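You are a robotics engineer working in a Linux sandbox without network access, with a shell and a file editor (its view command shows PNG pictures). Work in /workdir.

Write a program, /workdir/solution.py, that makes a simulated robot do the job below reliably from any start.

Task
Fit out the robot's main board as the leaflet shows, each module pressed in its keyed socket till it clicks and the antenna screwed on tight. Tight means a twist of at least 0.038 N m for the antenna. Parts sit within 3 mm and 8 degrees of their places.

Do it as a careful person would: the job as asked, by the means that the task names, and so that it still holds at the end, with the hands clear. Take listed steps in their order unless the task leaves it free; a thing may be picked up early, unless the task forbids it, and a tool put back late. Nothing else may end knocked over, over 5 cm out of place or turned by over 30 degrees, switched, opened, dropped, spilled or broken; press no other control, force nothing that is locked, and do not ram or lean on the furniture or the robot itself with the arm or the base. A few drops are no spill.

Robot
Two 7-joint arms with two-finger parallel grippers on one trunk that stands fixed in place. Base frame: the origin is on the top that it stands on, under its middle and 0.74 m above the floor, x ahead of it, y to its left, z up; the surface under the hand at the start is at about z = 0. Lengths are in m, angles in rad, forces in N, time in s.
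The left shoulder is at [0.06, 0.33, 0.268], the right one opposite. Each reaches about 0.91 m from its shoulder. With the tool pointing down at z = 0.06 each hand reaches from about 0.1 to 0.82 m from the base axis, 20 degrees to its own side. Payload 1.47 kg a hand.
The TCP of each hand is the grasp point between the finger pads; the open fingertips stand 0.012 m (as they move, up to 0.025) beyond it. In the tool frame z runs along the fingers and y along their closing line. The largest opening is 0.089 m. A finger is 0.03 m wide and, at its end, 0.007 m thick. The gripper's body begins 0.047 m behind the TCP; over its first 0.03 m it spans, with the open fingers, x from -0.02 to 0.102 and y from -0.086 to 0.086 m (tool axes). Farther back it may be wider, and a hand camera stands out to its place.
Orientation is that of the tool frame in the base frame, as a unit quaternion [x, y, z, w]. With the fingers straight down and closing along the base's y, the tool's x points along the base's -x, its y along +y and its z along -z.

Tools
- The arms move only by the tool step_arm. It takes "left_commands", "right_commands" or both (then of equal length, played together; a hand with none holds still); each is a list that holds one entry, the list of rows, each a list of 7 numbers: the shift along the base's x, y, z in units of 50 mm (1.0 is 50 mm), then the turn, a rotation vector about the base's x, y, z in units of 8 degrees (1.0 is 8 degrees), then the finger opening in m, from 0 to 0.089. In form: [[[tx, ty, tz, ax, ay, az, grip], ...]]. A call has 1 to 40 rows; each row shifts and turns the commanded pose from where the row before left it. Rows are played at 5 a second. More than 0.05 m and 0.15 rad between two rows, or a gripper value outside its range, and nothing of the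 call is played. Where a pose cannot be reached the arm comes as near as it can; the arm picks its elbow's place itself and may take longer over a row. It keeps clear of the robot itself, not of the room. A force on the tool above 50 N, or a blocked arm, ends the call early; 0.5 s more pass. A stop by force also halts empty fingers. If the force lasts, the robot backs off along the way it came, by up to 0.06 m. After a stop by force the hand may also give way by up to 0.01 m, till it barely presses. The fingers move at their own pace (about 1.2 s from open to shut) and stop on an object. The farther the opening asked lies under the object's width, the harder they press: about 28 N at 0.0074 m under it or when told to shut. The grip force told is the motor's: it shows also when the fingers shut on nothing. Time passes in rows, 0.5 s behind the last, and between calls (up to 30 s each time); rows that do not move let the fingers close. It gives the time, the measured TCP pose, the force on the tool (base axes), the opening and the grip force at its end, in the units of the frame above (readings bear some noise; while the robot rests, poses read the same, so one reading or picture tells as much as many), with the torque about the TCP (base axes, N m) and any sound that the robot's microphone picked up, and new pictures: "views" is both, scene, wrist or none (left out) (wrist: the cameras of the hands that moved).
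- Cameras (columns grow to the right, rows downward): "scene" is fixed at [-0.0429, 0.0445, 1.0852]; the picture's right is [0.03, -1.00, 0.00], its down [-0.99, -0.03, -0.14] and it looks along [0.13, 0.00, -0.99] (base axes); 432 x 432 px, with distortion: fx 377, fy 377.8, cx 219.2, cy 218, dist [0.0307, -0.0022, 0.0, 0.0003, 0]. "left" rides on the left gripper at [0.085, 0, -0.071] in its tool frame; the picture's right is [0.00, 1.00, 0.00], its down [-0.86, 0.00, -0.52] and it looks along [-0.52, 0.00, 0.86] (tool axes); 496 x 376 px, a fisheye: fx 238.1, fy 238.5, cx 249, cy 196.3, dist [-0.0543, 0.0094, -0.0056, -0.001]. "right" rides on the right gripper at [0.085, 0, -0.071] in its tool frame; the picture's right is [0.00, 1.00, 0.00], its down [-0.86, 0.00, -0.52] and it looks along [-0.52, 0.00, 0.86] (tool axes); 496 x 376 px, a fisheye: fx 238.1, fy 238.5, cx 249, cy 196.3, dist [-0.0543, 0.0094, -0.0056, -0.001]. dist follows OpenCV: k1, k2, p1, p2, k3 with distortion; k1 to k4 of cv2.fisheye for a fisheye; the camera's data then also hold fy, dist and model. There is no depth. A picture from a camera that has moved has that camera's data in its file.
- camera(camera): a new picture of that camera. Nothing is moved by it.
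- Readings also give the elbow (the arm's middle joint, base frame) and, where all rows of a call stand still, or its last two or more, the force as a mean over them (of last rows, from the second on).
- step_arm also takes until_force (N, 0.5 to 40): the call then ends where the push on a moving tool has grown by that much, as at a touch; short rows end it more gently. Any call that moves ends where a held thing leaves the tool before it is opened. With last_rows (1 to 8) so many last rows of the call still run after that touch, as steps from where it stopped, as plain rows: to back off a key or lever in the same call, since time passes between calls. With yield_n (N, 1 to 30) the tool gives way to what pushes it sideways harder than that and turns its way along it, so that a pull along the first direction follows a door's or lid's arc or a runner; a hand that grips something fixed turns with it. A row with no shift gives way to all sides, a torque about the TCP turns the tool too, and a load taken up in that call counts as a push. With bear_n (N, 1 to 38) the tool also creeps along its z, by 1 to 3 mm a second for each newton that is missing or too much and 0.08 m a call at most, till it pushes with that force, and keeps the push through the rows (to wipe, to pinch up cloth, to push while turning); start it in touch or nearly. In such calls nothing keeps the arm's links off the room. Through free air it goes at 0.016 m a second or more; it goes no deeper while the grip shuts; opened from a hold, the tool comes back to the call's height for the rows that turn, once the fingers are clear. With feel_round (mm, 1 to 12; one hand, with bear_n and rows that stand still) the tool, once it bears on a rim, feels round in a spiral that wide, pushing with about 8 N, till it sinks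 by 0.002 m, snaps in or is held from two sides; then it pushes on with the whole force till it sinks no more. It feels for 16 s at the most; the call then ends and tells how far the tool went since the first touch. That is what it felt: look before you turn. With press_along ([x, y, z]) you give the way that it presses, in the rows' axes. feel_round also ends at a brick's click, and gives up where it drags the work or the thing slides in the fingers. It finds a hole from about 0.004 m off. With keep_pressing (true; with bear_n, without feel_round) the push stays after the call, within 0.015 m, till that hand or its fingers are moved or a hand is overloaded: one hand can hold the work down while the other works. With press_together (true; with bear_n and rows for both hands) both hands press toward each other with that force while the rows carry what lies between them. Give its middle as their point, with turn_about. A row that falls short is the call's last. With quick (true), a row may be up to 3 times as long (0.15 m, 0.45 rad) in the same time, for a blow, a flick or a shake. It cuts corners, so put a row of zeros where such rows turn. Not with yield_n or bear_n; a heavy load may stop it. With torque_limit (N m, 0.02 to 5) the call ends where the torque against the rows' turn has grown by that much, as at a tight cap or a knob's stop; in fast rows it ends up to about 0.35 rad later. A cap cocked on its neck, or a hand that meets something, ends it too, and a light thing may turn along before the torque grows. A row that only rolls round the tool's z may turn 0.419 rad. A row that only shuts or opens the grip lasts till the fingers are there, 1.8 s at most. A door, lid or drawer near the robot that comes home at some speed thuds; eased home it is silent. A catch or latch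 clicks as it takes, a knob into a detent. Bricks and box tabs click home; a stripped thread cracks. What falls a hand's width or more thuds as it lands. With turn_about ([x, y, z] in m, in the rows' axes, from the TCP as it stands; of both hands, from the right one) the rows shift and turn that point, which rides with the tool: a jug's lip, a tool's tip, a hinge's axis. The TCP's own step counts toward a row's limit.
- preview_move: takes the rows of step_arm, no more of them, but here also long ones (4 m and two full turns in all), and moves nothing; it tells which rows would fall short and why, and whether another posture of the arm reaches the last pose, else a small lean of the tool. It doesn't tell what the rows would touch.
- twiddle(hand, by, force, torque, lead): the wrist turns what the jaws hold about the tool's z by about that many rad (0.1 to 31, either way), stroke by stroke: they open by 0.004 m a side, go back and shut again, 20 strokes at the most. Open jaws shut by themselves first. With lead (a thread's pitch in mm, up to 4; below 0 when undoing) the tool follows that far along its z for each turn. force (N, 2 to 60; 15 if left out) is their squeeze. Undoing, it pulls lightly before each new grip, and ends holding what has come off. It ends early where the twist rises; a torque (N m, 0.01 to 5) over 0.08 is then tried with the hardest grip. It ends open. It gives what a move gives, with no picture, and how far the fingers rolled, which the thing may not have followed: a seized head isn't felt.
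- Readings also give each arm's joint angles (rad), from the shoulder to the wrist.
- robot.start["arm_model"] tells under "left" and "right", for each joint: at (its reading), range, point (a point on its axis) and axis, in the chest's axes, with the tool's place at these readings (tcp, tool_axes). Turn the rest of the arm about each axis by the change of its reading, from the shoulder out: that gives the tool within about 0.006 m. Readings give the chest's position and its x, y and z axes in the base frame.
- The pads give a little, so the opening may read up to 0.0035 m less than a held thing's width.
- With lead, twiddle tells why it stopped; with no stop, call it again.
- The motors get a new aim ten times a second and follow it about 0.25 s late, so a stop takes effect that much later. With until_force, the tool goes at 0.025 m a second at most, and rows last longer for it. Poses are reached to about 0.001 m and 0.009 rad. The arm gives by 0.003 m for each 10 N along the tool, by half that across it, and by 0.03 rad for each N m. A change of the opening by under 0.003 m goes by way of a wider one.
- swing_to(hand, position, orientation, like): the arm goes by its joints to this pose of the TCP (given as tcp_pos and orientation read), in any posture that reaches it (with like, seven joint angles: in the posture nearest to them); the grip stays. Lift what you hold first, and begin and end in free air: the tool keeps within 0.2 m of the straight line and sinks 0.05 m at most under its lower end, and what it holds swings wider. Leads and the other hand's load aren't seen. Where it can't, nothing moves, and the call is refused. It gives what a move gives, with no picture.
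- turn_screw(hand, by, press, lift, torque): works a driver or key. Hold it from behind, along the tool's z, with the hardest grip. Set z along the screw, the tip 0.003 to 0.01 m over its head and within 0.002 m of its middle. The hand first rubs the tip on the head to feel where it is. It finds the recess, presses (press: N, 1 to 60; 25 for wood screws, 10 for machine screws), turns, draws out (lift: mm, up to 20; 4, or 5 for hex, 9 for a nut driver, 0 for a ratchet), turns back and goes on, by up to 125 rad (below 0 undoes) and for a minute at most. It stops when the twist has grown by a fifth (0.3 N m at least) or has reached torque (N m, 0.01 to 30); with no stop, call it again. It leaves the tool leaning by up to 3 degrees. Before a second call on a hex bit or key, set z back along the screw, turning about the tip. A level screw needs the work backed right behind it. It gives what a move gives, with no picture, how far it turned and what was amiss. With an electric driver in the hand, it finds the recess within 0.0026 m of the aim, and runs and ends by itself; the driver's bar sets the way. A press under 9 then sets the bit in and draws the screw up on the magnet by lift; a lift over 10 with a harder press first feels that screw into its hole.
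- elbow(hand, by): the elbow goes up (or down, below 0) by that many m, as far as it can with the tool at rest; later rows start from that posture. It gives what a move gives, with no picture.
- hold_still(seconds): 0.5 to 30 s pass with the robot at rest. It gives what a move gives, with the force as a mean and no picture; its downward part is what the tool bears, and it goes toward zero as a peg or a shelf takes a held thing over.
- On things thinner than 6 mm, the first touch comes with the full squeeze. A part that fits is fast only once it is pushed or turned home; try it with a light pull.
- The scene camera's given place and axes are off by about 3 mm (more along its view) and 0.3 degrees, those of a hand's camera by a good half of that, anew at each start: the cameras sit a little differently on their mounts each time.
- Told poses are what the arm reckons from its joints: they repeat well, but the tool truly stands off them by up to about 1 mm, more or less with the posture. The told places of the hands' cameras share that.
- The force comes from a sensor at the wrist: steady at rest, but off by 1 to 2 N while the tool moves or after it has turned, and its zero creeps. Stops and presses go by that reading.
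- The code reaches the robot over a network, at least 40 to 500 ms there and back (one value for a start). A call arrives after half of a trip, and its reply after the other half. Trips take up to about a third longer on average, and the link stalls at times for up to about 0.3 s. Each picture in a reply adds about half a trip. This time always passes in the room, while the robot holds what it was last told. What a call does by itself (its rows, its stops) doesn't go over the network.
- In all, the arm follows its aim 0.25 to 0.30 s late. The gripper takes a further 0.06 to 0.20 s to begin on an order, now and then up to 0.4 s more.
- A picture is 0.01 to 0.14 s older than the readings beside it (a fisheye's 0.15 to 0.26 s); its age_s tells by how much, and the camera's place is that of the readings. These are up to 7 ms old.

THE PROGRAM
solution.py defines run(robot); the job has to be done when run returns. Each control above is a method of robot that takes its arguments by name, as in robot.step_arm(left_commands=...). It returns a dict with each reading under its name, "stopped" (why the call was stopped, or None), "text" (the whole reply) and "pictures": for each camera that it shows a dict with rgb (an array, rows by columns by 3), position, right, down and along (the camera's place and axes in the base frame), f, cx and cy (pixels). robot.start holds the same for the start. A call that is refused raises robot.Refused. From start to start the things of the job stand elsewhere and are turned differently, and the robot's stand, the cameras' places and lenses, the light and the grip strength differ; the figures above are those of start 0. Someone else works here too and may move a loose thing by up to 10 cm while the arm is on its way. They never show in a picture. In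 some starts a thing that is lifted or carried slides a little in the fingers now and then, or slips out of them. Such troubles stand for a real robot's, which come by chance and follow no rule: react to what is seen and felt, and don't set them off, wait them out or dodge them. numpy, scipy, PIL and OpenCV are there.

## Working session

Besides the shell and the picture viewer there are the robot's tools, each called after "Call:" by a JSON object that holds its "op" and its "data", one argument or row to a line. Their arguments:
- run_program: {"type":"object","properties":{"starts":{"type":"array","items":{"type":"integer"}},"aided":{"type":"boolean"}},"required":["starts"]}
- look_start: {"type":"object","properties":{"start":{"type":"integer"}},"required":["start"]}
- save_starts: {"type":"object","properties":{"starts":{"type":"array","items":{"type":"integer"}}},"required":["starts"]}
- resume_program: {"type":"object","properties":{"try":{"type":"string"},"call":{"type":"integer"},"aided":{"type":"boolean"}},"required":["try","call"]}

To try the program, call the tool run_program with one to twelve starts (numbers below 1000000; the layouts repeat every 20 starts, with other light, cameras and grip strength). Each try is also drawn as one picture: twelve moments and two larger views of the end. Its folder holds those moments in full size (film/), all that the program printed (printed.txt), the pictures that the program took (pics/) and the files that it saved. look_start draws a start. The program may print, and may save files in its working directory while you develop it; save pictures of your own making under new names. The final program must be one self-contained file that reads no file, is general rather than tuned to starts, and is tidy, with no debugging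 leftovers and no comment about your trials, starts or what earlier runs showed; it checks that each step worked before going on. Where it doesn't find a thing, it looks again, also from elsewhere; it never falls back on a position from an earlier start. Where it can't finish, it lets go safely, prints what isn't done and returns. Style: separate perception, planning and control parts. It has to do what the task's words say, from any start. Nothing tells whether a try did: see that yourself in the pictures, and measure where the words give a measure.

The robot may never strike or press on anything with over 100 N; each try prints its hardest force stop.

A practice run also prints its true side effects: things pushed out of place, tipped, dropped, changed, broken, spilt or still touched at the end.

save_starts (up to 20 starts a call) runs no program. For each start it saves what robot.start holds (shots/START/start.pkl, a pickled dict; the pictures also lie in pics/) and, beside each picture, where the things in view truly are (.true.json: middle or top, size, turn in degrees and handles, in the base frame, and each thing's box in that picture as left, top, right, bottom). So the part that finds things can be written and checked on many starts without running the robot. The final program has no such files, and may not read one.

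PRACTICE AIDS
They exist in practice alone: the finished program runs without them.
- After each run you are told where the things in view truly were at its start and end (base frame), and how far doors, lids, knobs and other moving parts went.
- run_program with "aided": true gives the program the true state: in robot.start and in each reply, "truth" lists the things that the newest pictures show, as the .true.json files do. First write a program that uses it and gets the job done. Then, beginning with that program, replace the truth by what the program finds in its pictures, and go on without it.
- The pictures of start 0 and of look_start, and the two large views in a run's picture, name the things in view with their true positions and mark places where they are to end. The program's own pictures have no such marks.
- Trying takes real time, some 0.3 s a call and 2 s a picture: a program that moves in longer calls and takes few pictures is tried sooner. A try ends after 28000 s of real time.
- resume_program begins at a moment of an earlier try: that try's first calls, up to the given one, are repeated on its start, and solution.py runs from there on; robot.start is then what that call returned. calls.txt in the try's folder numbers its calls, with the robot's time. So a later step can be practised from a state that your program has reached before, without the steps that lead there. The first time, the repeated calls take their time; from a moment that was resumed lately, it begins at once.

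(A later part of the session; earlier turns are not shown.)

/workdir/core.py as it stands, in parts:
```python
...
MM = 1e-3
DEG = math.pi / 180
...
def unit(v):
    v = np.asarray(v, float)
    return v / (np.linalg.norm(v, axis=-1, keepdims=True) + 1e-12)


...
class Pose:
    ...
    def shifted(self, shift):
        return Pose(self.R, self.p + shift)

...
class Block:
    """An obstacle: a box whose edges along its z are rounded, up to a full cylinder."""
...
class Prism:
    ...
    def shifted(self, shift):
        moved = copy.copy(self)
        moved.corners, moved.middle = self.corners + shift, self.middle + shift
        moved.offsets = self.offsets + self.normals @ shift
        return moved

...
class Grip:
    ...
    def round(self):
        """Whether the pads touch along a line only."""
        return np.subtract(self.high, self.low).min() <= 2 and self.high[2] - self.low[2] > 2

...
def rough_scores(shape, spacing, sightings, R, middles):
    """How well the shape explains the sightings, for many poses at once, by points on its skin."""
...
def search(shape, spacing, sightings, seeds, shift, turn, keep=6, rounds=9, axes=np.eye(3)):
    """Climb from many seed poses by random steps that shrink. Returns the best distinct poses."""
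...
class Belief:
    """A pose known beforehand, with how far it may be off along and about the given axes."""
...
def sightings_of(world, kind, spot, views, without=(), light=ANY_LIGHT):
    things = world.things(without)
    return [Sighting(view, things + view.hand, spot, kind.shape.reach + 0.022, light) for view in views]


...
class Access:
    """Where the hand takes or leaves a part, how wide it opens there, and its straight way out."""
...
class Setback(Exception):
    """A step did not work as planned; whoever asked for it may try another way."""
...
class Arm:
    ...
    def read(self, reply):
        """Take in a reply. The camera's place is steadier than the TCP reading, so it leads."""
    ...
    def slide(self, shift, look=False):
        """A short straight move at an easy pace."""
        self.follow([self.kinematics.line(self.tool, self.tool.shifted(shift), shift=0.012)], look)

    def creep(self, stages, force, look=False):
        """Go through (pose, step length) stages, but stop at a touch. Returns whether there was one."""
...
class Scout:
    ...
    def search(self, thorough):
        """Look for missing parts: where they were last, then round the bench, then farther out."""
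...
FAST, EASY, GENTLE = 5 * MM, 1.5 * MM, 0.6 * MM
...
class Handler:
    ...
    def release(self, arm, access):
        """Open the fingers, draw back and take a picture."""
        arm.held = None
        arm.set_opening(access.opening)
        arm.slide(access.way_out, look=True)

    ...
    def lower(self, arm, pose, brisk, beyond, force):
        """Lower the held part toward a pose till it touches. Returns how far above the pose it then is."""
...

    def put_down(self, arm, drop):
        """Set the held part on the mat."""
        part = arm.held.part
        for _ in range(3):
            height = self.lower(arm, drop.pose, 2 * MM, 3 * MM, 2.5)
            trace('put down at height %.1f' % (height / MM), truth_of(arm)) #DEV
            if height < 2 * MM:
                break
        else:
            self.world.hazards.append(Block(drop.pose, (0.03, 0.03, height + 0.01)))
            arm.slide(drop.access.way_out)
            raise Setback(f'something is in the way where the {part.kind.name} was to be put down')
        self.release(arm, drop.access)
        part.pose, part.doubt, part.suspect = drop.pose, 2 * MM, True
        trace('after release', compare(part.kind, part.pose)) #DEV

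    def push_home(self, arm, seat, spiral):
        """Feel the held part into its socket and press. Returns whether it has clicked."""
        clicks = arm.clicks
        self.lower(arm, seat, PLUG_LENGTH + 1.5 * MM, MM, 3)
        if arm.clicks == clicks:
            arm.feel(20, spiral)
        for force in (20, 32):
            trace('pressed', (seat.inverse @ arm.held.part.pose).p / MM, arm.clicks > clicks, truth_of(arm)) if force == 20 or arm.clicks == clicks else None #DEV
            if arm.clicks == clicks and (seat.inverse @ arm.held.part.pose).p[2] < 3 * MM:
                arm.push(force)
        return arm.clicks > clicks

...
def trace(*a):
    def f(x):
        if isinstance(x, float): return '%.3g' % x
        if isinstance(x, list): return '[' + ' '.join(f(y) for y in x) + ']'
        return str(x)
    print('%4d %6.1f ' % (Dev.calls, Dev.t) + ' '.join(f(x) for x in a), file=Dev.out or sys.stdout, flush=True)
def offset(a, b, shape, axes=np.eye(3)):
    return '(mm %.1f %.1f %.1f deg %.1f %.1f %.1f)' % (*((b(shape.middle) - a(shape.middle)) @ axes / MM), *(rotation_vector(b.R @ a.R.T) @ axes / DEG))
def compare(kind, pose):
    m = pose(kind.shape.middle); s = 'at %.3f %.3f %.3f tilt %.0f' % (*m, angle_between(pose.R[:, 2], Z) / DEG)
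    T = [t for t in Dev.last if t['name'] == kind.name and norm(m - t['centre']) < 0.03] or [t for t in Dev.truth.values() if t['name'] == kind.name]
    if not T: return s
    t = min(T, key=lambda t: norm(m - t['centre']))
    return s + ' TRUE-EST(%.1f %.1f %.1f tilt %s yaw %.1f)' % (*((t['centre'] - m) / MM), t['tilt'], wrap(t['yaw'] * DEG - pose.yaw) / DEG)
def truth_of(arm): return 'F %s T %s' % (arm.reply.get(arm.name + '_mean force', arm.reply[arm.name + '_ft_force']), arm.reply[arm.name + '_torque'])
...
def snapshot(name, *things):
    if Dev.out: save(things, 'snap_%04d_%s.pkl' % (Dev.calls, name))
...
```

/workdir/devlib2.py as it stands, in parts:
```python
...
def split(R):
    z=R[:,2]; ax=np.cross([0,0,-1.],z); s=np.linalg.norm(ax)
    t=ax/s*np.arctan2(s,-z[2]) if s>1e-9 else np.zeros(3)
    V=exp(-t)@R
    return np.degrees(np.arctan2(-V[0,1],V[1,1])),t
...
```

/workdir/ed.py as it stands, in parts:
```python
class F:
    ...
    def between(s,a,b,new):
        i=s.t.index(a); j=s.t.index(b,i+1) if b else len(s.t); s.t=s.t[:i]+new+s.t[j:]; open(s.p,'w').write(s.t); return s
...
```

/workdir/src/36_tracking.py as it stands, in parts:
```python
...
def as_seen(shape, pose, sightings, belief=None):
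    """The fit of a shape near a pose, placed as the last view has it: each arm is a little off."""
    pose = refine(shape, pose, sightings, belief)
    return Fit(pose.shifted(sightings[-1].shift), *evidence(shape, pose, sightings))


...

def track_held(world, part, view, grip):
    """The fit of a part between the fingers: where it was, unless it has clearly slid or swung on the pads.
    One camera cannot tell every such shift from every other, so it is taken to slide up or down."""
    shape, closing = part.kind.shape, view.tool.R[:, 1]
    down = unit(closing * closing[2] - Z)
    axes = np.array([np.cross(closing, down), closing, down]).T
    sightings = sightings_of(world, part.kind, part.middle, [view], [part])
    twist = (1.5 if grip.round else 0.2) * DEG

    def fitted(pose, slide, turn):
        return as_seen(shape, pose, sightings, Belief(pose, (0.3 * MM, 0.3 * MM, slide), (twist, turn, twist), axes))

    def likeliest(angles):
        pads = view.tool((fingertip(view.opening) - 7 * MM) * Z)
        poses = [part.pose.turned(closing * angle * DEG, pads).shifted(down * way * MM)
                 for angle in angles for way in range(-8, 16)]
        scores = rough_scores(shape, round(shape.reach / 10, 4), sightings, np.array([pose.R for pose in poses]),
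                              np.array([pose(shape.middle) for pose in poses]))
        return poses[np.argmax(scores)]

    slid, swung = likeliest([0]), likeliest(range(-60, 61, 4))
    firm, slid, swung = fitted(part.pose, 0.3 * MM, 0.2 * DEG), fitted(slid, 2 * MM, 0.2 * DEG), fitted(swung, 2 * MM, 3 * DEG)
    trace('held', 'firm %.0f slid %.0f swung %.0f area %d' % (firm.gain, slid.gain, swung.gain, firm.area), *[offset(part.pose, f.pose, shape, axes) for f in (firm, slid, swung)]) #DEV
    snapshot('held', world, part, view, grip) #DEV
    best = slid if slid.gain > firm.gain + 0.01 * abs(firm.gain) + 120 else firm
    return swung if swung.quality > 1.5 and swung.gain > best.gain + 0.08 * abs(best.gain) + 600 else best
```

```bash
cd /workdir; grep -v '   \. ' runs/033_start1/trace.txt | awk '$1>=290 && $1<=375' | cut -c1-230 | grep -v ' go ' ; echo; grep -v '   \. ' runs/033_start11/trace.txt | awk '$1>=48 && $1<=75' | cut -c1-230 | grep -v ' go '
```

```text
 291  723.9 held firm 22366 slid 22054 swung 22311 area 5459 (mm 0.7 -0.1 1.3 deg 0.0 -0.1 -0.0) (mm -0.2 -0.1 2.4 deg 0.0 -0.1 -0.0) (mm -0.7 -0.1 2.8 deg 0.0 -1.7 0.0)
 291  723.9 sight_held driver card q 4.0 at 0.500 -0.379 0.025 tilt 90 TRUE-EST(-0.3 1.4 -1.7 tilt 88 yaw -6.8)
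 292  726.4 put down at height 1.7 F [-0.1, 0.2, 0.4] T [-0.03, -0.02, 0.0]
 294  729.3 after release at 0.500 -0.380 0.006 tilt 90 TRUE-EST(1.0 1.0 0.2 tilt 90 yaw 1.0)
 294  729.3 ROUND driver card real 881 cpu 95
 298  735.4 examine driver card q 4.1 lead 15883 [False False] at 0.502 -0.379 0.006 tilt 90 TRUE-EST(-0.6 0.5 0.4 tilt 90 yaw 1.4)
 298  735.4 ROUND driver card real 890 cpu 96
 298  735.4 PICK driver card right moves 2 axis 1 tilt 30 opening 0.054 tcp [ 0.5154 -0.3716  0.0304]
 300  741.7 sight driver card False (mm 0.1 0.0 -0.2 deg -0.0 0.0 0.1) at 0.502 -0.379 0.005 tilt 90 TRUE-EST(-0.6 0.4 0.6 tilt 90 yaw 1.3)
 301  744.6 sight driver card False (mm 0.1 0.0 0.1 deg 0.0 0.0 0.0) at 0.502 -0.379 0.005 tilt 90 TRUE-EST(-0.7 0.4 0.5 tilt 90 yaw 1.3)
 303  748.0 held firm 3676 slid 3673 swung 4799 area 2913 (mm 0.2 0.0 -0.0 deg -0.0 -0.2 0.0) (mm 0.2 0.0 -0.0 deg -0.0 -0.2 0.0) (mm 2.3 -0.0 -3.9 deg -0.0 11.1 -0.0)
 303  748.0 sight_held driver card q 2.1 at 0.503 -0.378 0.029 tilt 79 TRUE-EST(-3.3 -0.8 -4.4 tilt 90 yaw -131.9)
 303  748.0 ROUND driver card real 902 cpu 97
 303  748.0 DROP driver card seat None tilt 49 part tilt 0 [ 0.5002 -0.3799 -0.    ]
 305  751.9 held firm 3249 slid 4916 swung 3770 area 2139 (mm 0.0 -0.0 -0.1 deg -0.0 -0.0 -0.0) (mm 0.2 0.1 -8.5 deg 0.0 -0.0 0.0) (mm -0.2 0.0 -6.7 deg 0.0 1.8 -0.0)
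 305  751.9 sight_held driver card q 1.9 at 0.500 -0.380 0.068 tilt 0 TRUE-EST(1.5 2.1 -11.8 tilt 11 yaw 0.2)
 305  751.9 SETBACK the driver card has slid in the fingers
 305  751.9 ROUND driver card real 907 cpu 98
 305  751.9 DROP driver card seat None tilt 49 part tilt 0 [ 0.5    -0.3802 -0.    ]
 307  759.9 held firm 3899 slid 4012 swung 6432 area 2477 (mm 0.1 0.1 0.1 deg 0.0 0.0 0.0) (mm 0.2 0.1 1.8 deg 0.0 0.0 -0.0) (mm 0.5 -0.1 9.4 deg -0.0 -17.8 -0.0)
 307  759.9 sight_held driver card q 1.9 at 0.500 -0.379 0.058 tilt 18 TRUE-EST(-0.8 -1.6 -2.0 tilt 11 yaw -0.3)
 307  759.9 SETBACK the driver card has slid in the fingers
 307  759.9 ROUND driver card real 917 cpu 98
 307  759.9 DROP driver card seat None tilt 23 part tilt 90 [ 0.4792 -0.38    0.0055]
 310  769.9 held firm 4448 slid 4444 swung 5489 area 3320 (mm -0.0 0.0 0.1 deg 0.0 -0.1 -0.0) (mm -0.0 0.0 0.1 deg 0.0 -0.1 -0.0) (mm 1.0 0.0 2.0 deg -0.0 6.1 0.0)
 310  769.9 sight_held driver card q 1.8 at 0.501 -0.380 0.024 tilt 84 TRUE-EST(-2.7 0.2 -0.6 tilt 83 yaw -0.1)
 310  769.9 SETBACK the driver card has slid in the fingers
 310  769.9 ROUND driver card real 931 cpu 100
 310  769.9 DROP driver card seat None tilt 61 part tilt 0 [ 0.5    -0.3797 -0.    ]
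 312  775.8 held firm 10294 slid 10661 swung 10654 area 3035 (mm -0.1 0.1 0.2 deg 0.0 0.1 -0.0) (mm 0.3 0.0 1.5 deg 0.0 -0.0 -0.0) (mm 0.4 0.1 1.6 deg 0.0 -0.1 -0.0)
 312  775.8 sight_held driver card q 3.5 at 0.501 -0.379 0.059 tilt 0 TRUE-EST(-0.6 0.2 -0.5 tilt 1 yaw 0.3)
 313  779.8 put down at height 0.5 F [-0.1, 0.1, 0.5] T [0.01, 0.02, 0.01]
 315  783.1 after release at 0.500 -0.380 0.021 tilt 0 TRUE-EST(-1.0 1.0 0.2 tilt 0 yaw 0.0)
 315  783.1 ROUND driver card real 944 cpu 100
 319  788.8 examine driver card q 4.0 lead 4750 [False False] at 0.500 -0.379 0.020 tilt 0 TRUE-EST(-0.6 0.2 1.0 tilt 0 yaw -0.1)
 319  788.8       bare antenna share 0.23 of 159, gain 1.0
 319  788.8       bare antenna share 0.16 of 24, gain 0.6
 319  788.8 ROUND driver card real 952 cpu 102
 319  788.8 PICK driver card right moves 1 axis 0 tilt 0 opening 0.0252 tcp [ 0.4996 -0.379   0.0429]
 321  793.8 sight driver card False (mm -0.1 -0.5 -0.1 deg -0.0 0.0 -0.1) at 0.499 -0.380 0.020 tilt 0 TRUE-EST(-0.5 0.7 1.1 tilt 0 yaw 0.0)
 322  797.1 sight driver card False (mm -0.2 0.0 -0.0 deg 0.0 -0.0 0.1) at 0.499 -0.380 0.020 tilt 0 TRUE-EST(-0.2 0.7 1.1 tilt 0 yaw -0.1)
 324  800.7 held firm 5193 slid 5186 swung 5196 area 2084 (mm -0.1 -0.0 0.0 deg 0.0 0.0 0.0) (mm -0.1 -0.0 0.0 deg 0.0 0.0 0.0) (mm -0.8 -0.1 2.0 deg 0.0 -7.0 0.0)
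 324  800.7 sight_held driver card q 2.4 at 0.499 -0.379 0.050 tilt 0 TRUE-EST(-0.4 0.3 0.7 tilt 0 yaw -0.1)
 324  800.7 ROUND driver card real 964 cpu 103
 324  800.7 DROP driver card seat 3 tilt 0 part tilt 0 [ 0.3038 -0.1145  0.0276]
 326  807.9 held firm 71 slid 31 swung 198 area 2084 (mm -0.0 0.0 -0.0 deg -0.0 0.0 0.0) (mm -0.0 0.0 -1.9 deg -0.0 -0.0 0.0) (mm 2.9 0.0 0.2 deg -0.0 30.8 -0.0)
 326  807.9 sight_held driver card q 0.0 at 0.304 -0.115 0.079 tilt 0 TRUE-EST(-1.3 -0.3 0.5 tilt 0 yaw 0.2)
 326  807.9 bench (mm -1.0 0.2 0.0 deg -0.0 -0.0 -0.0)
 328  817.2 pressed [-0.1491  4.0069 -1.8835] True F [-0.4, -0.55, 9.32] T [0.06, -0.04, 0.0]
 330  820.2 sits driver card q -0.4 area 1549 (mm 1.4 0.4 -0.4 deg 0.2 0.3 0.2) at 0.304 -0.114 0.048 tilt 0 TRUE-EST(0.7 -0.3 -1.2 tilt 0 yaw -0.1)
 330  820.2 ROUND radio module real 985 cpu 103
 334  828.2 examine radio module q 3.8 lead 94 [False False] at 0.203 -0.236 0.011 tilt 134 TRUE-EST(-0.7 -1.0 0.5 tilt 137 yaw -179.5)
 336  832.5 examine radio module q 3.7 lead 136 [False False False] at 0.203 -0.236 0.011 tilt 134 TRUE-EST(-0.7 -0.7 0.4 tilt 137 yaw -178.4)
 343  837.5 examine radio module q 3.7 lead 241 [False False False] at 0.203 -0.236 0.011 tilt 134 TRUE-EST(-0.9 -0.9 0.3 tilt 137 yaw -178.1)
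 345  841.0 examine radio module q 3.8 lead 183 [False False False] at 0.203 -0.236 0.011 tilt 134 TRUE-EST(-1.4 -0.5 0.1 tilt 137 yaw -177.8)
 347  843.4 examine radio module q 3.9 lead 212 [False False False] at 0.203 -0.236 0.011 tilt 134 TRUE-EST(-1.2 -0.5 0.2 tilt 137 yaw -178.4)
 347  843.4       bare antenna share 0.70 of 53, gain -2.5
 347  843.4 PICK radio module right moves 3 axis 1 tilt 24 opening 0.042 tcp [ 0.205  -0.2269  0.0337]
 349  849.4 sight radio module False (mm -0.5 -0.5 -0.6 deg 0.0 0.0 0.2) at 0.203 -0.237 0.010 tilt 134 TRUE-EST(-0.7 -0.0 0.8 tilt 137 yaw -178.6)
 350  852.5       bare radio module share 0.13 of 2050, gain 2.9
 350  852.5 sight radio module False (mm 0.1 -0.0 0.2 deg -0.0 -0.0 -0.0) at 0.203 -0.237 0.010 tilt 134 TRUE-EST(-0.8 -0.0 0.6 tilt 137 yaw -178.6)
 352  856.0 held firm 3545 slid 3542 swung 4444 area 2038 (mm 0.0 0.1 0.2 deg -0.0 -0.0 0.0) (mm -0.0 0.1 0.2 deg -0.0 0.0 0.0) (mm -1.8 0.0 -2.6 deg 0.0 -19.9 -0.0)
 352  856.0 sight_held radio module q 2.4 at 0.202 -0.239 0.041 tilt 153 TRUE-EST(-0.4 1.9 -2.0 tilt 137 yaw -179.0)
 352  856.0 ROUND radio module real 1040 cpu 111
 352  856.0 DROP radio module seat None tilt 38 part tilt 92 [ 0.4935 -0.3913  0.0113]
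 354  862.6 held firm 5760 slid 5734 swung 7063 area 1749 (mm 0.4 0.0 0.1 deg 0.0 -0.0 -0.0) (mm 0.3 0.0 1.5 deg 0.0 -0.0 -0.0) (mm 2.4 -0.0 7.4 deg 0.0 16.9 -0.0)
 354  862.6 sight_held radio module q 3.7 at 0.501 -0.378 0.032 tilt 75 TRUE-EST(-1.1 0.6 8.6 tilt 76 yaw -3.1)
 354  862.6 SETBACK the radio module has slid in the fingers
 354  862.6 ROUND radio module real 1050 cpu 113
 354  862.6 DROP radio module seat None tilt 21 part tilt 92 [ 0.4935 -0.3913  0.0113]
 356  865.2 held firm 6082 slid 6078 swung 6161 area 1817 (mm 0.1 -0.2 -0.1 deg -0.0 -0.0 -0.0) (mm 0.2 -0.2 -0.4 deg -0.0 -0.0 -0.0) (mm 0.2 -0.2 -1.2 deg 0.0 -2.9 -0.0)
 356  865.2 sight_held radio module q 3.2 at 0.500 -0.380 0.031 tilt 92 TRUE-EST(0.8 2.4 8.2 tilt 93 yaw -159.0)
 357  869.1 put down at height -3.6 F [0.0, 0.0, 0.1] T [0.0, 0.01, 0.01]
 359  871.9 after release at 0.500 -0.380 0.011 tilt 92 TRUE-EST(-0.0 2.0 0.1 tilt 90 yaw -158.0)
 359  871.9 ROUND radio module real 1060 cpu 114
 366  881.5 examine radio module q 4.1 lead 712 [False False] at 0.501 -0.378 0.010 tilt 92 TRUE-EST(-1.0 -0.3 0.8 tilt 90 yaw -157.2)
 366  881.5       bare antenna share 0.20 of 500, gain 1.3
 366  881.5 ROUND radio module real 1069 cpu 115
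 366  881.5 PICK radio module right moves 2 axis 1 tilt 32 opening 0.042 tcp [ 0.5095 -0.3635  0.0327]
 369  891.0 sight radio module False (mm -0.1 -0.4 0.5 deg 0.0 0.0 -0.2) at 0.501 -0.378 0.011 tilt 92 TRUE-EST(-0.9 0.1 0.4 tilt 90 yaw -157.0)
 370  894.1 sight radio module False (mm -0.0 0.0 0.0 deg -0.0 -0.0 -0.1) at 0.501 -0.378 0.011 tilt 92 TRUE-EST(-0.9 0.1 0.3 tilt 90 yaw -157.0)
 372  897.5 held firm 4639 slid 5113 swung 5166 area 1979 (mm -0.4 0.0 -0.5 deg 0.0 0.0 -0.0) (mm 0.0 -0.0 -1.2 deg 0.0 -0.0 -0.0) (mm 0.6 -0.1 -1.6 deg 0.0 5.4 -0.0)
 372  897.5 sight_held radio module q 2.5 at 0.501 -0.378 0.038 tilt 92 TRUE-EST(-1.0 0.2 -0.5 tilt 90 yaw 83.3)
 372  897.5 ROUND radio module real 1083 cpu 116
 372  897.5 DROP radio module seat None tilt 60 part tilt 0 [ 0.56 -0.4  -0.  ]
 374  900.4 SETBACK the radio module has slipped out of the fingers
 374  900.4 ROUND radio module real 1087 cpu 116

  48  141.0 examine gyro module q 3.9 lead 533 [False False] at 0.359 0.068 0.008 tilt 56 TRUE-EST(0.3 -2.3 -0.1 tilt 66 yaw -0.9)
  48  141.0       bare driver card share 0.83 of 5, gain -4.7
  48  141.0 PICK gyro module right moves 1 axis 1 tilt 51 opening 0.036 tcp [0.3495 0.0806 0.0332]
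  54  171.9 sight gyro module False (mm -0.1 -0.9 0.3 deg -0.0 0.0 -0.0) at 0.359 0.067 0.008 tilt 56 TRUE-EST(0.3 -1.4 -0.3 tilt 66 yaw -0.9)
  54  171.9       bare capacitor share 0.11 of 371, gain 2.8
  55  175.2 sight gyro module False (mm 0.1 -0.1 0.1 deg 0.0 -0.0 -0.0) at 0.359 0.067 0.008 tilt 56 TRUE-EST(0.3 -1.3 -0.4 tilt 66 yaw -0.9)
  57  179.2 held firm 4178 slid 4204 swung 5264 area 1333 (mm -0.1 0.1 -0.0 deg 0.0 0.0 0.0) (mm -0.0 0.0 0.8 deg -0.0 0.0 0.0) (mm 1.9 -0.1 4.2 deg -0.0 9.3 -0.0)
  57  179.2 sight_held gyro module q 4.0 at 0.360 0.065 0.026 tilt 65 TRUE-EST(0.0 2.0 3.3 tilt 65 yaw 2.8)
  57  179.2 ROUND gyro module real 307 cpu 58
  57  179.2 DROP gyro module seat 0 tilt 14 part tilt 0 [ 0.3347 -0.0489  0.0271]
  59  184.8 held firm 4108 slid 4058 swung 4123 area 1205 (mm 0.2 -0.0 0.2 deg 0.0 -0.0 -0.0) (mm 0.0 -0.0 0.3 deg 0.0 -0.0 -0.0) (mm 0.0 -0.0 0.3 deg 0.0 -0.3 -0.0)
  59  184.8 sight_held gyro module q 3.1 at 0.335 -0.049 0.055 tilt 0 TRUE-EST(-0.3 -2.3 2.5 tilt 0 yaw 1.2)
  59  184.8 bench (mm -0.6 -1.8 0.1 deg 0.0 -0.0 -0.0)
  61  193.8 pressed [-2.6838  0.2555 -2.9335] True F [-1.57, -1.32, 9.18] T [-0.01, -0.02, -0.03]
  63  197.3 sits gyro module q 3.1 area 1092 (mm 0.6 -0.8 -1.2 deg 0.0 -0.6 0.3) at 0.335 -0.051 0.034 tilt 1 TRUE-EST(-0.6 1.3 0.9 tilt 4 yaw 0.6)
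  63  197.3 ROUND processor board real 327 cpu 59
  67  204.9 examine processor board q 5.2 lead 23270 [False False] at 0.422 -0.263 0.016 tilt 8 TRUE-EST(-0.0 0.2 -0.6 tilt 8 yaw 0.2)
  67  204.9 PICK processor board right moves 1 axis 0 tilt 8 opening 0.06 tcp [ 0.4248 -0.2632  0.0355]
  69  212.7 sight processor board False (mm 0.4 0.5 -0.1 deg 0.0 0.0 0.1) at 0.422 -0.263 0.016 tilt 8 TRUE-EST(-0.5 -0.4 -0.5 tilt 8 yaw 0.2)
  70  216.3 sight processor board False (mm 0.1 -0.3 -0.1 deg 0.0 0.0 -0.0) at 0.423 -0.263 0.015 tilt 8 TRUE-EST(-0.5 -0.1 -0.5 tilt 8 yaw 0.2)
  72  220.8 held firm 34516 slid 34663 swung 34630 area 8536 (mm -0.4 -0.1 -0.4 deg 0.0 -0.0 -0.0) (mm -0.2 -0.1 -0.6 deg 0.0 0.0 -0.0) (mm -0.1 -0.1 -0.6 deg 0.0 0.1 -0.0)
  72  220.8 sight_held processor board q 4.0 at 0.422 -0.263 0.043 tilt 8 TRUE-EST(-0.8 0.1 -0.2 tilt 9 yaw -0.1)
  72  220.8 ROUND processor board real 353 cpu 62
  72  220.8 DROP processor board seat 0 tilt 0 part tilt 0 [ 0.3347 -0.0489  0.0271]
  74  225.3 held firm 40668 slid 40745 swung 40699 area 8565 (mm 0.1 -0.0 -0.2 deg 0.0 -0.1 -0.0) (mm 0.2 0.0 -0.3 deg 0.0 -0.1 -0.0) (mm 0.1 -0.0 -0.2 deg 0.0 -0.3 -0.0)
  74  225.3 sight_held processor board q 4.7 at 0.334 -0.049 0.064 tilt 0 TRUE-EST(-0.5 0.8 -0.2 tilt 1 yaw 0.0)
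  74  225.3 bench (mm -1.0 -1.3 -0.1 deg 0.0 -0.0 -0.1)
```

```bash
cd /workdir; cat ed.py; python3 - <<'E'
from ed import F
f=F('36')
f.between('def track_held(world, part, view, grip):','@@END','''''') if False else None
s=open('src/36_tracking.py').read()
i=s.index('def track_held')
s=s[:i]+'''def track_held(world, part, view, grip):
    """The fit of a part between the fingers: where it was, unless it has clearly slid on the pads.
    One camera cannot tell every such shift from every other, so it is taken to slide up or down."""
    shape, closing = part.kind.shape, view.tool.R[:, 1]
    down = unit(closing * closing[2] - Z)
    axes = np.array([np.cross(closing, down), closing, down]).T
    sightings = sightings_of(world, part.kind, part.middle, [view], [part])
    twist = (1.5 if grip.round else 0.2) * DEG

    def fitted(pose, slide):
        belief = Belief(pose, (0.3 * MM, 0.3 * MM, slide), (twist, 0.2 * DEG, twist), axes)
        return as_seen(shape, pose, sightings, belief)

    shifts = np.arange(-8, 16)[:, None] * MM * down
    scores = rough_scores(shape, round(shape.reach / 10, 4), sightings, np.array([part.pose.R] * len(shifts)),
                          part.middle + shifts)
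    firm, slid = fitted(part.pose, 0.3 * MM), fitted(part.pose.shifted(shifts[np.argmax(scores)]), 2 * MM)
    trace('held', 'firm %.0f slid %.0f area %d' % (firm.gain, slid.gain, firm.area), *[offset(part.pose, f.pose, shape, axes) for f in (firm, slid)]) #DEV
    snapshot('held', world, part, view, grip) #DEV
    return slid if slid.gain > firm.gain + 0.01 * abs(firm.gain) + 120 else firm
'''
open('src/36_tracking.py','w').write(s)
E
python3 - <<'E'
import glob,re
# how often was 'slid' chosen and was it right
for f in sorted(glob.glob('/workdir/runs/0[23]*_start*/trace.txt')):
    L=open(f).read().split('\n')
    for i,l in enumerate(L):
        m=re.search(r'held firm (-?\d+) slid (-?\d+) swung (-?\d+) area (\d+) \(.*?\) (\(.*?\))',l)
        if m:
            a,b,c,ar=map(int,m.groups()[:4])
            if b>a+0.01*abs(a)+120 and abs(float(m[5].split()[3]))>1.8:
                print(f[14:26],l[:5],a,b,ar,m[5][:18],'|',re.sub(r' at .*TRUE',' TRUE',L[i+1][22:]))
E
```

```text
class F:
    def __init__(s,name):
        import glob; s.p=glob.glob('/workdir/src/%s*.py'%name)[0]; s.t=open(s.p).read()
    def rep(s,a,b,n=1):
        assert s.t.count(a)>=1,('missing',a[:80]); assert n==0 or s.t.count(a)==n,('count',s.t.count(a),a[:80]); s.t=s.t.replace(a,b); open(s.p,'w').write(s.t); return s
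    def between(s,a,b,new):
        i=s.t.index(a); j=s.t.index(b,i+1) if b else len(s.t); s.t=s.t[:i]+new+s.t[j:]; open(s.p,'w').write(s.t); return s
    def add(s,new): s.t+=new; open(s.p,'w').write(s.t); return s
029_start15/  255  3221 3426 2224 (mm -0.1 0.1 -2.5  |  driver card q 1.5 TRUE-EST(1.3 -1.4 -2.0 tilt 8 yaw -0.4)
030_start0/t  247  7001 7414 2299 (mm -0.2 -0.1 3.5  |  driver card q 3.2 TRUE-EST(-0.7 0.7 3.4 tilt 0 yaw -0.6)
030_start1/t  139  9692 9976 2177 (mm -0.2 -0.1 2.2  |  fuse q 4.4 TRUE-EST(-0.9 -0.1 0.5 tilt 180 yaw 93.7)
030_start4/t  172  2494 2699 892 (mm -0.1 -0.1 -2.4 |  fuse q 2.7 TRUE-EST(-0.1 1.3 -3.0 tilt 90 yaw -90.1)
030_start5/t  331  1852 2665 2310 (mm -0.2 0.0 6.0 d |  driver card q 1.2 TRUE-EST(0.3 -0.5 -0.2 tilt 1 yaw 0.3)
033_start1/t  101  3269 3567 1088 (mm -0.1 -0.2 1.9  |  fuse q 3.0 TRUE-EST(-0.4 1.3 1.3 tilt 1 yaw 0.3)
033_start1/t  305  3249 4916 2139 (mm 0.2 0.1 -8.5 d |  driver card q 1.9 TRUE-EST(1.5 2.1 -11.8 tilt 11 yaw 0.2)
033_start11/  166  13043 13690 3736 (mm 0.4 0.1 3.3 de |  capacitor q 3.8 TRUE-EST(0.2 -2.2 3.6 tilt 80 yaw 35.5)
033_start13/   82  34443 35872 7992 (mm -0.0 -0.0 4.8  |  processor board q 4.7 TRUE-EST(0.8 -0.6 0.2 tilt 1 yaw 0.5)
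033_start2/t  170  9043 10604 1637 (mm -0.3 0.1 -9.4  |  relay q 5.2 TRUE-EST(-0.6 -0.6 2.4 tilt 44 yaw 0.3)
033_start2/t  172  10385 11207 1890 (mm -0.4 0.2 -9.0  |  relay q 4.8 TRUE-EST(-0.6 -2.7 -5.2 tilt 44 yaw -0.1)
033_start2/t  186  11610 12287 2562 (mm 0.1 -0.0 2.9 d |  relay q 4.8 TRUE-EST(0.3 -5.2 -4.9 tilt 21 yaw -0.1)
033_start7/t  103  8033 8234 1477 (mm -0.2 -0.0 -2.0 |  relay q 4.9 TRUE-EST(0.9 0.5 -1.7 tilt 0 yaw -0.1)
033_start7/t  331  5913 6300 1885 (mm 0.0 -0.1 -3.7  |  antenna q 3.1 TRUE-EST(-2.1 1.3 -4.8 tilt 0 yaw -86.5)
033_start7/t  336  6152 6531 1937 (mm -0.0 0.2 3.4 d |  antenna q 3.3 TRUE-EST(-2.4 -1.9 -1.6 tilt 2 yaw -86.7)
033_start7/t  338  7352 7548 1872 (mm -0.0 0.0 2.2 d |  antenna q 3.9 TRUE-EST(4.1 -1.7 0.5 tilt 1 yaw -86.3)
```

```bash
cd /workdir; sed -n 95,330p src/20_models.py
```

```text
    def cast(self, origin, rays):
        """Depth, colour and face normal where each ray first meets the shape."""
        depth, colour, normal = np.full(len(rays), np.inf), np.full(len(rays), UNKNOWN), np.zeros((len(rays), 3))
        near = rays_near(origin, rays, self.middle, self.reach)
        near_rays = rays[near]
        for prism in self.prisms if len(near) else ():
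            chosen = rays_near(origin, near_rays, prism.middle, prism.reach)
            if len(chosen):
                found, face = prism.cast(origin, near_rays[chosen])
                first = found < depth[near[chosen]]
                chosen, face = near[chosen[first]], face[first]
                depth[chosen], colour[chosen], normal[chosen] = found[first], prism.colours[face], prism.normals[face]
        return depth, colour, normal

    def edges(self):
        """Both ends of every edge, and the normals of the two faces that meet in it."""
        return np.array([(p.corners[a], p.corners[b], p.normals[f], p.normals[g])
                         for p in self.prisms for a, b, f, g in p.edges])

    @functools.lru_cache(maxsize=None)
    def skin(self, spacing):
        """Points spread evenly on the outside: places, normals, colours and the area of each."""
        found = []
        for prism in self.prisms:
            for face, normal, colour in zip(prism.faces, prism.normals, prism.colours):
                corners = prism.corners[face]
                axes = np.array([unit(corners[1] - corners[0]), unit(np.cross(normal, corners[1] - corners[0]))])
                flat = (corners - corners[0]) @ axes.T
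                low, size = flat.min(axis=0), np.ptp(flat, axis=0)
                counts = np.maximum(1, np.round(size / spacing)).astype(int)
                cells = (np.indices(counts).reshape(2, -1).T + 0.5) / counts
                points = corners[0] + (low + cells * size) @ axes
                keep = prism.holds(points - 0.01 * MM * normal)
                for other in self.prisms:
                    keep &= ~other.holds(points + 0.1 * MM * normal)
                found += [(*point, *normal, colour, np.prod(size / counts)) for point in points[keep]]
        found = np.array(found)
        return found[:, :3], found[:, 3:6], found[:, 6].astype(int), found[:, 7]

    @functools.lru_cache(maxsize=None)
    def exposure(self, spacing):
        """For each of the OUTLOOKS, which skin points the shape itself does not hide."""
        points = self.skin(spacing)[0]
        eyes = self.middle + OUTLOOKS * 6 * self.reach
        return np.array([self.cast(eye, unit(points - eye))[0] > np.linalg.norm(points - eye, axis=1) - 0.2 * MM
                         for eye in eyes])


def shape_of(blocks):
    """Blocks as something to see, of no known colour."""
    return Shape([Prism(disc(b.half[0] / MM * 1.03, 12) if b.rounding else rectangle(*2 * b.half[:2] / MM),
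                        -b.half[2] / MM, b.half[2] / MM, UNKNOWN, pose=b.pose) for b in blocks])


def socket_walls(plug, at, low, high):
    inner, outer = grown(plug, 0.3) + at, grown(plug, 2.8) + at
    return [Prism([inner[i - 1], outer[i - 1], outer[i], inner[i]], low, high, WHITE) for i in range(len(plug))]


@dataclass(eq=False)
class Grip:
    """A box (mm) in the thing's frame, turned by `turn`, that the pads can squeeze along `axis`."""
    axis: int
    low: tuple
    high: tuple
    turn: float = 0.0
    seats: bool = True

    @property
    def width(self):
        return (self.high[self.axis] - self.low[self.axis]) * MM

    @property
    def closing(self):
        return rotation(Z * self.turn)[:, self.axis]

    @property
    def round(self):
        """Whether the pads touch along a line only."""
        return np.subtract(self.high, self.low).min() <= 2 and self.high[2] - self.low[2] > 2

    def face(self):
        """Points on the squeezed faces, midway between them."""
        spans = [np.linspace(a, b, math.ceil((b - a) / 2) + 1) for a, b in zip(self.low, self.high)]
        spans[self.axis] = [np.mean(spans[self.axis])]
        return np.array(list(itertools.product(*spans))) @ rotation(Z * self.turn).T * MM


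@dataclass(eq=False)
class Kind:
    """A kind of thing to fit. Its origin is the middle of its plug's underside, z is up.

    `marks` are the colours that give it away. It `stands` if it can be set down on its plug. Turned
    by one of its `twins` it still fits its socket; turned by one of its `lookalikes` it does not,
    but looks much the same.
    """
    name: str
    shape: Shape
    blocks: list
    grips: list
    seats: list
    marks: tuple
    stands: bool = True
    twins: tuple = (Pose(),)
    lookalikes: tuple = (Pose.flat(0, 0, math.pi),)

    def body(self):
        return Body([(np.vstack([self.shape.skin(5 * MM)[0], self.hull]), 0.0)])

    def same_way(self, pose, other):
        """Whether two poses have it turned the same way, as far as its socket cares."""
        return any(pose.angle_to(other @ twin) < 25 * DEG for twin in self.twins)

    def hull(self):
        return self.shape.corners[ConvexHull(self.shape.corners).vertices]

    def centre_of_mass(self):
        points, normals, _, areas = self.shape.skin(2 * MM)
        volumes = ((points - self.shape.middle) * normals).sum(axis=1) * areas
        return self.shape.middle + 0.75 * volumes @ (points - self.shape.middle) / volumes.sum()

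    def rests(self):
        """For each way it can lie still on a flat top, the direction in its frame that is down."""
        hull, downs = ConvexHull(self.hull), [-Z]
        for *normal, offset in hull.equations:
            normal = np.array(normal)
            foot = self.centre_of_mass - (normal @ self.centre_of_mass + offset) * normal
            supported = (hull.equations[:, :3] @ foot + hull.equations[:, 3] < 1e-6).all()
            if supported and all(angle_between(normal, down) > 4 * DEG for down in downs):
                downs.append(normal)
        return downs

    def rests_firmly(self, down):
        """Whether it falls back to that rest when tipped by some degrees."""
        def height(tip):
            return ((self.hull - self.centre_of_mass) @ rotation(tip) @ down).max()

        return all(height(axis * 10 * DEG) > height(axis * 9 * DEG) for axis in unit(np.cross(down, OUTLOOKS[::7])))

    def resting(self, down, x, y, yaw):
        """Its pose on the mat with that direction down and its middle over (x, y)."""
        R = rotation(Z * yaw) @ rotation(swing(down, -Z))
        middle = R @ self.shape.middle
        return Pose(R, (x - middle[0], y - middle[1], -(self.hull @ R[2]).min()))


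def quarter_turns(axis, height=0.0):
    return tuple(Pose().turned(axis * angle * DEG, Z * height * MM) for angle in (90, 180, 270))


PLUG_LENGTH = 6 * MM
GYRO_PLUG = rectangle(8, 16, 4)
LONG_PLUG, SHORT_PLUG = rectangle(4, 36), rectangle(4, 24)
RELAY_PLUG = rectangle(16, 12, 5)
FUSE_PLUG = rectangle(24, 2.2)
CAPACITOR_PLUG = rectangle(14, 14, 5)
DRIVER_PLUG = rectangle(6, 30, 3)
RADIO_PLUG = rectangle(14, 18, 5)

GYRO = Kind(
    'gyro module',
    Shape([Prism(GYRO_PLUG, 0, 6, BLACK), Prism(rectangle(16, 22, 3.5), 6, 14, WHITE),
           Prism(rectangle(16, 22, 3.5), 14, 15.6, PURPLE), Prism(rectangle(5, 5, at=(0, -2)), 15.6, 16.2, BLACK)]),
    blocks=[Block.between((-8, -11, 0), (8, 11, 16.2))],
    grips=[Grip(0, (-8, -11, 6), (8, 7.5, 15.6)), Grip(1, (-8, -11, 6), (4.5, 11, 15.6)),
           Grip(2, (-4, -8, 0), (4, 8, 16), seats=False)],
    seats=[(0, 4, 27)], marks=(PURPLE, WHITE))

PROCESSOR = Kind(
    'processor board',
    Shape([Prism(LONG_PLUG + (-18, 0), 0, 6, BLACK), Prism(SHORT_PLUG + (18, 0), 0, 6, BLACK),
           Prism(rectangle(8, 40, at=(-18, 0)), 6, 18, BLACK), Prism(rectangle(8, 28, at=(18, 0)), 6, 18, BLACK),
           Prism(rectangle(46, 60), 18, 20, RED), *socket_walls(RADIO_PLUG, (0, 8), 20, 26),
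           Prism(rectangle(12, 12, at=(-6, -19)), 20, 21.5, BLACK),
           Prism(rectangle(8, 5, at=(12, -27)), 20, 23, METAL)]),
    blocks=[Block.between((-23, -30, 18), (23, 30, 26)), Block.between((-22, -20, 0), (22, 20, 18))],
    grips=[Grip(0, (-23, -30, 18), (23, 30, 20)), Grip(1, (-23, -30, 18), (23, 30, 20))],
    seats=[(0, 4, 27)], marks=(RED,))

RELAY = Kind(
    'relay',
    Shape([Prism(RELAY_PLUG, 0, 6, BLACK), Prism(rectangle(22, 18, 4), 6, 28, ORANGE),
           Prism(rectangle(6.2, 4.6, at=(-4.7, -2.1)), 27, 28.1, PRINT),
           Prism([(3.2, -4.4), (4.6, -4.4), (6.2, 0.2), (1.6, 0.2)], 27, 28.1, PRINT)]),
    blocks=[Block.between((-11, -9, 0), (11, 9, 28))],
    grips=[Grip(0, (-11, -9, 6), (11, 5, 28)), Grip(1, (-11, -9, 6), (7, 9, 28)),
           Grip(2, (-8, -6, 0), (8, 6, 28), seats=False)],
    seats=[(36, -58, 27)], marks=(ORANGE,), lookalikes=quarter_turns(Z) + quarter_turns(Y, 17))

FUSE = Kind(
    'fuse',
    Shape([Prism(rectangle(8.5, 2.2, at=(x, 0)), 0, 6, METAL) for x in (-7.75, 7.75)]
          + [Prism(rectangle(3, 3, at=(x, 0)), 27, 28.1, METAL) for x in (-9, 9)]
          + [Prism(rectangle(7, 2.2), 2, 6, LIME), Prism(rectangle(29, 8), 6, 28, LIME)]),
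    blocks=[Block.between((-14.5, -4, 0), (14.5, 4, 28))],
    grips=[Grip(1, (-14.5, -4, 6), (14.5, 4, 28)), Grip(0, (-14.5, -4, 6), (14.5, 4, 28), seats=False)],
    seats=[(-36, -60, 27), (0, -60, 27)], marks=(LIME,), stands=False,
    twins=(Pose(), Pose.flat(0, 0, math.pi)), lookalikes=quarter_turns(Y, 17))

CAPACITOR = Kind(
    'capacitor',
    Shape([Prism(CAPACITOR_PLUG, 0, 6, BLACK), Prism(rectangle(24, 24, 5), 6, 9, BLACK),
           Prism(disc(11.3), 9, 45.8, BLUE), Prism(disc(9), 45.8, 46, METAL),
           Prism(disc(11.5, 4, arc=(25 * DEG, 65 * DEG)), 15, 44, WHITE)]),
    blocks=[Block.between((-12, -12, 0), (12, 12, 9)), Block.between((-11.5, -11.5, 9), (11.5, 11.5, 46), 11.5)],
    grips=[Grip(0, (-11.3, -1, 9), (11.3, 1, 46), turn=angle * DEG) for angle in range(0, 180, 15)],
    seats=[(-24, 64, 27), (24, 64, 27)], marks=(BLUE,), lookalikes=quarter_turns(Z))

DRIVER = Kind(
    'driver card',
    Shape([Prism(DRIVER_PLUG, 0, 6, BLACK), Prism(rectangle(11, 40), 6, 10.5, WHITE),
           Prism(rectangle(1.6, 40, at=(-4.2, 0)), 10.5, 41.6, GREEN),
           Prism(rectangle(8.9, 37.4, at=(1.05, 0)), 12, 41.5, FINS)]
          + [Prism(rectangle(1, 6, at=(-5.5, y)), z - 2.5, z + 2.5, BLACK) for y in (-12, 0, 12) for z in (21, 33)]),
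    blocks=[Block.between((-6, -20, 0), (5.5, 20, 41.6))],
    grips=[Grip(0, (-5.7, -19, 12), (5.5, 19, 41.5)), Grip(1, (-5, -20, 12), (5.5, 20, 41.5), seats=False)],
    seats=[(x, y, 27) for x in (-64, 64) for y in (25, -25)], marks=(GREEN, FINS),
    lookalikes=quarter_turns(X, 24))

RADIO = Kind(
    'radio module',
    Shape([Prism(RADIO_PLUG, 0, 6, BLACK), Prism(rectangle(22, 28, 4), 6, 9, GREEN),
           Prism(rectangle(21.4, 27.4, 4), 9, 18, METAL), Prism(disc(3.1, 12), 18, 26, GOLD),
           Prism(rectangle(17, 5.4, at=(0, -9.3)), 17, 18.1, LABEL)]),
    blocks=[Block.between((-11, -14, 0), (11, 14, 18)), Block.between((-3.5, -3.5, 18), (3.5, 3.5, 26), 3.5)],
    grips=[Grip(0, (-11, -14, 6), (11, 10, 18)), Grip(1, (-11, -14, 6), (7, 14, 18))],
    seats=[(0, 12, 47)], marks=(METAL, GREEN, GOLD, LABEL))

ANTENNA = Kind(
    'antenna',
```

```bash
cd /workdir; python3 - <<'E'
from ed import F
F('80').between('    def put_down(self, arm, drop):','    def push_home','''    def put_down(self, arm, drop):
        """Set the held part on the mat. At an early touch another spot is tried once."""
        part = arm.held.part
        for _ in range(3):
            height = self.lower(arm, drop.pose, 2 * MM, 4 * MM, 2.5)
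            trace('put down at height %.1f' % (height / MM), truth_of(arm)) #DEV
            if height < 3 * MM:
                break
        if height >= 3 * MM and not arm.held.doubtful:
            arm.held.doubtful = True
            self.world.hazards.append(Block(drop.pose, (0.03, 0.03, height + 0.01)))
            arm.slide(drop.access.way_out)
            raise Setback(f'something is in the way where the {part.kind.name} was to be put down')
        self.release(arm, drop.access)
        part.pose, part.doubt, part.suspect = drop.pose, 2 * MM, True
        trace('after release', compare(part.kind, part.pose)) #DEV

    def let_go(self, arm):
        """With nowhere to bring the held part, set it down on whatever is below."""
        part = arm.held.part
        arm.creep([(arm.tool.shifted(-Z * part.pose(part.kind.hull)[:, 2].min()), FAST)], 3)
        self.release(arm, Access(arm.tool, arm.width + 8 * MM, 0.05 * Z))
        part.doubt, part.suspect = 2 * MM, True

''')
E
sed -n 330,420p src/20_models.py; cat t18.py | head -40
```

```text
    'antenna',
    Shape([Prism(disc(6.5, 16), 0, 14, BLACK), Prism(disc(4.3, 12), 14, 35, BLACK),
           Prism(disc(3.7, 12), 35, 55, BLACK)]),
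    blocks=[Block.between((-6.5, -6.5, 0), (6.5, 6.5, 55), 6.5)],
    grips=[Grip(0, (-6.5, -1, 0), (6.5, 1, 14), turn=angle * DEG) for angle in range(0, 180, 30)],
    seats=[(0, 12, 67)], marks=(BLACK,),
    twins=tuple(Pose.flat(0, 0, angle * DEG) for angle in range(0, 360, 30)), lookalikes=())

# The leaflet's order of work.
STEPS = (GYRO, PROCESSOR, RELAY, FUSE, CAPACITOR, DRIVER, RADIO, ANTENNA)

# The bench is the main board on its base plate with a tray on either side. Its frame has the
# origin on the mat under the board's middle, y toward the capacitor sockets.
ANTENNA_PIN = np.array([299, -28, 11]) * MM
SOCKETS = ([(LONG_PLUG, (-18, 4)), (SHORT_PLUG, (18, 4))]
           + [(plug, seat[:2]) for plug, kind in ((GYRO_PLUG, GYRO), (RELAY_PLUG, RELAY), (FUSE_PLUG, FUSE),
                                                  (CAPACITOR_PLUG, CAPACITOR), (DRIVER_PLUG, DRIVER))
              for seat in kind.seats])
MAIN_PLATES = [Prism(rectangle(200, 200), 0, 8, WOOD), Prism(disc(90, 36, arc=(-60 * DEG, 240 * DEG)), 24, 26, BOARD)]
PLATES = Shape(MAIN_PLATES + [Prism(rectangle(200, 160, at=(x, 0)), 0, 4, WOOD) for x in (-235, 235)]
               + [Prism(rectangle(176, 136, at=(x, 0)), 4, 10, FOAM) for x in (-235, 235)])
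SOCKET_RIMS = Shape([wall for plug, at in SOCKETS for wall in socket_walls(plug, at, 26, 33)]
                    + [Prism(grown(plug, 0.3) + at, 26, 27, BLACK) for plug, at in SOCKETS])
BENCH = Shape(PLATES.prisms + SOCKET_RIMS.prisms)
BENCH_BLOCKS = ([Block.between((-100, -100, -10), (100, 100, 8)), Block.between((-90, -90, 0), (90, 90, 27), 90)]
                + [Block.between((x - 100, -80, -10), (x + 100, 80, 4)) for x in (-235, 235)]
                + [Block.between((x - 88, -68, -10), (x + 88, 68, 10)) for x in (-235, 235)]
                + [Block.between((*(plug.min(axis=0) + at - 3), 20), (*(plug.max(axis=0) + at + 3), 33))
                   for plug, at in SOCKETS])

# The leaflet leans back on a stand. Its origin is the middle of its foot edge, y points behind it.
LEAFLET_HEIGHT = 0.27
LEAFLET_SLOPE = Pose(rotation(X * 59.5 * DEG), (0, 0, 0.006))
LEAFLET = Shape([Prism([(0, 0), (193, 0), (151, 262), (0, 6)], -210, 210, PAPER, pose=Pose(np.array([Y, Z, X]).T))])
LEAFLET_ON_MAT = Shape(LEAFLET.prisms + [Prism(rectangle(660, 60, at=(0, -38)), -1, 0, MAT)]
                       + [Prism(rectangle(115, 140, at=(x, 66)), -1, 0, MAT) for x in (-272, 272)])
LEAFLET_BLOCK = Block.between((-215, -15, -200), (215, 305, 5)).placed(LEAFLET_SLOPE)

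# The table top and the robot's own fixed parts: the camera pole and the feet of the two arms.
TABLE_BLOCK = Block.between((-2000, -2000, -100), (2000, 2000, 0))
POLE_BLOCKS = [Block.between((-52, -52, 0), (52, 52, 60), 52), Block.between((-36, -36, 0), (36, 36, 100), 36),
               Block.between((-115, -32, 80), (82, 32, 135)), Block.between((-20, -20, 0), (20, 20, 1000), 20)]
ARM_COLUMN = Block.between((-53, -53, 0), (53, 53, 330), 53)
ARM_FOOT_BLOCKS = [ARM_COLUMN, Block.between((-66, -66, 0), (66, 66, 14), 66), Block.between((-92, -35, 0), (0, 35, 65))]

# The hand, in the tool frame.
WIDEST_OPENING = 0.089
PAD_HALF_WIDTH = 15 * MM
PAD_LENGTH = 34 * MM
CAMERA_TILT = 31.15 * DEG
CAMERA_MOUNT = Pose(rotation(-Y * CAMERA_TILT) @ rotation(Z * 90 * DEG), (0.085, 0, -0.071))
PALM = (Body.box((-22, -55, -110), (32, 55, -46), 14, 9)
        + Body.box((-40, -50, -152), (40, 50, -100), 20, 14)
        + Body.box((-59, -22, -120), (-25, 22, -80), 14, 8)
        + Body.box((-20, -15, -15), (20, 15, 15), 9, 6).placed(Pose(rotation(-Y * CAMERA_TILT), (0.0905, 0, -0.082)))
        + Body([([(x * MM, 0, (x / 2 - 135) * MM) for x in range(30, 90, 12)], 14 * MM),
                ([(0, 0, -z * MM) for z in range(165, 280, 22)], 50 * MM)]))


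def fingertip(opening):
    """How far beyond the TCP the fingertips stand: the fingers swing on an arc."""
    return -0.0299 + math.sqrt(0.055 ** 2 - (opening / 2 - 0.009) ** 2)


@functools.lru_cache(maxsize=None)
def hand_body_mm(opening):
    gap, tip = opening / 2, fingertip(opening * MM) / MM
    finger = (Body.box((-15, gap, tip - 12), (15, gap + 7, tip), 4)
              + Body.box((-15, gap, tip - 38), (15, gap + 7, tip - 12), 6)
              + Body.box((-9, gap + 4, tip - 40), (9, gap + 14, tip - 11), 6, 2)
              + Body.box((-16, gap + 2, tip - 54), (16, gap + 24, tip - 36), 8, 5)
              + Body.box((-13, gap + 14, tip - 68), (13, gap + 36, tip - 48), 8, 5)
              + Body.box((-11, gap + 30, tip - 95), (11, min(gap + 52, 88), tip - 62), 10, 6))
    return finger + finger.placed(Pose(rotation(Z * math.pi))) + PALM


def hand_body(opening):
    return hand_body_mm(round(opening / MM))


@functools.lru_cache(maxsize=None)
def finger_shapes(opening, margin=0):
    """The two finger plates as the camera sees them, and a cover for the rest of the hand."""
    gap, tip = opening / 2 / MM + 0.65, fingertip(opening) / MM - 1.1
    plates, cover = [], [Prism(rectangle(58, 118, at=(4, 0)), -110, -45, UNKNOWN)]
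    for side in (1, -1):
        plates.append(Prism(grown(rectangle(30, 7, at=(0, side * (gap + 3.5))), margin), tip - 37, tip + margin, FINGER))
        cover += [Prism(rectangle(width, far - near, at=(0, side * (gap + (near + far) / 2))), tip - back, tip - front,
                        UNKNOWN) for width, near, far, front, back in
                  ((22, 5, 15, 9, 40), (34, 0, 28, 33, 60), (30, -4, 42, 46, 70), (26, 0, 56, 58, 95))]
    return Shape(plates), Shape(cover)
from core import *
import glob,core
job,_,T=restore('runs/030_start1/ck_0221.pkl'); rig=job.rig; arm=rig.arms[0]
goal=arm.kinematics.parking_pose(arm.tool)
R=Router(arm.kinematics,arm.joints,arm.tool,goal,arm.body,rig.obstacles(arm))
t=time.time()
for i,r in enumerate(R.attempts()):
    if r: print(i,[len(l) for l in r.legs],'%.1f'%(time.time()-t))
print(i,time.time()-t)
job,_,T=restore(sorted(glob.glob('runs/030_start2/ck*'))[-3]); W=job.world; part=W.loose(CAPACITOR)[0]
n=[0]
def adm(k,a):
    n[0]+=1
    if n[0]<25: print('  ask',W.arms.index(k),a.tool.p,'tilt %.0f az %.0f'%(tilt_of(a.tool)/DEG,math.atan2(-a.tool.R[1,2],-a.tool.R[0,2])/DEG),a.opening,'crowd %.1f'%crowding(W,a),'%.1f'%(time.time()-t))
    return False
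t=time.time(); print(list(Planner(W,part).plans((1,2),adm)),n,time.time()-t)
```

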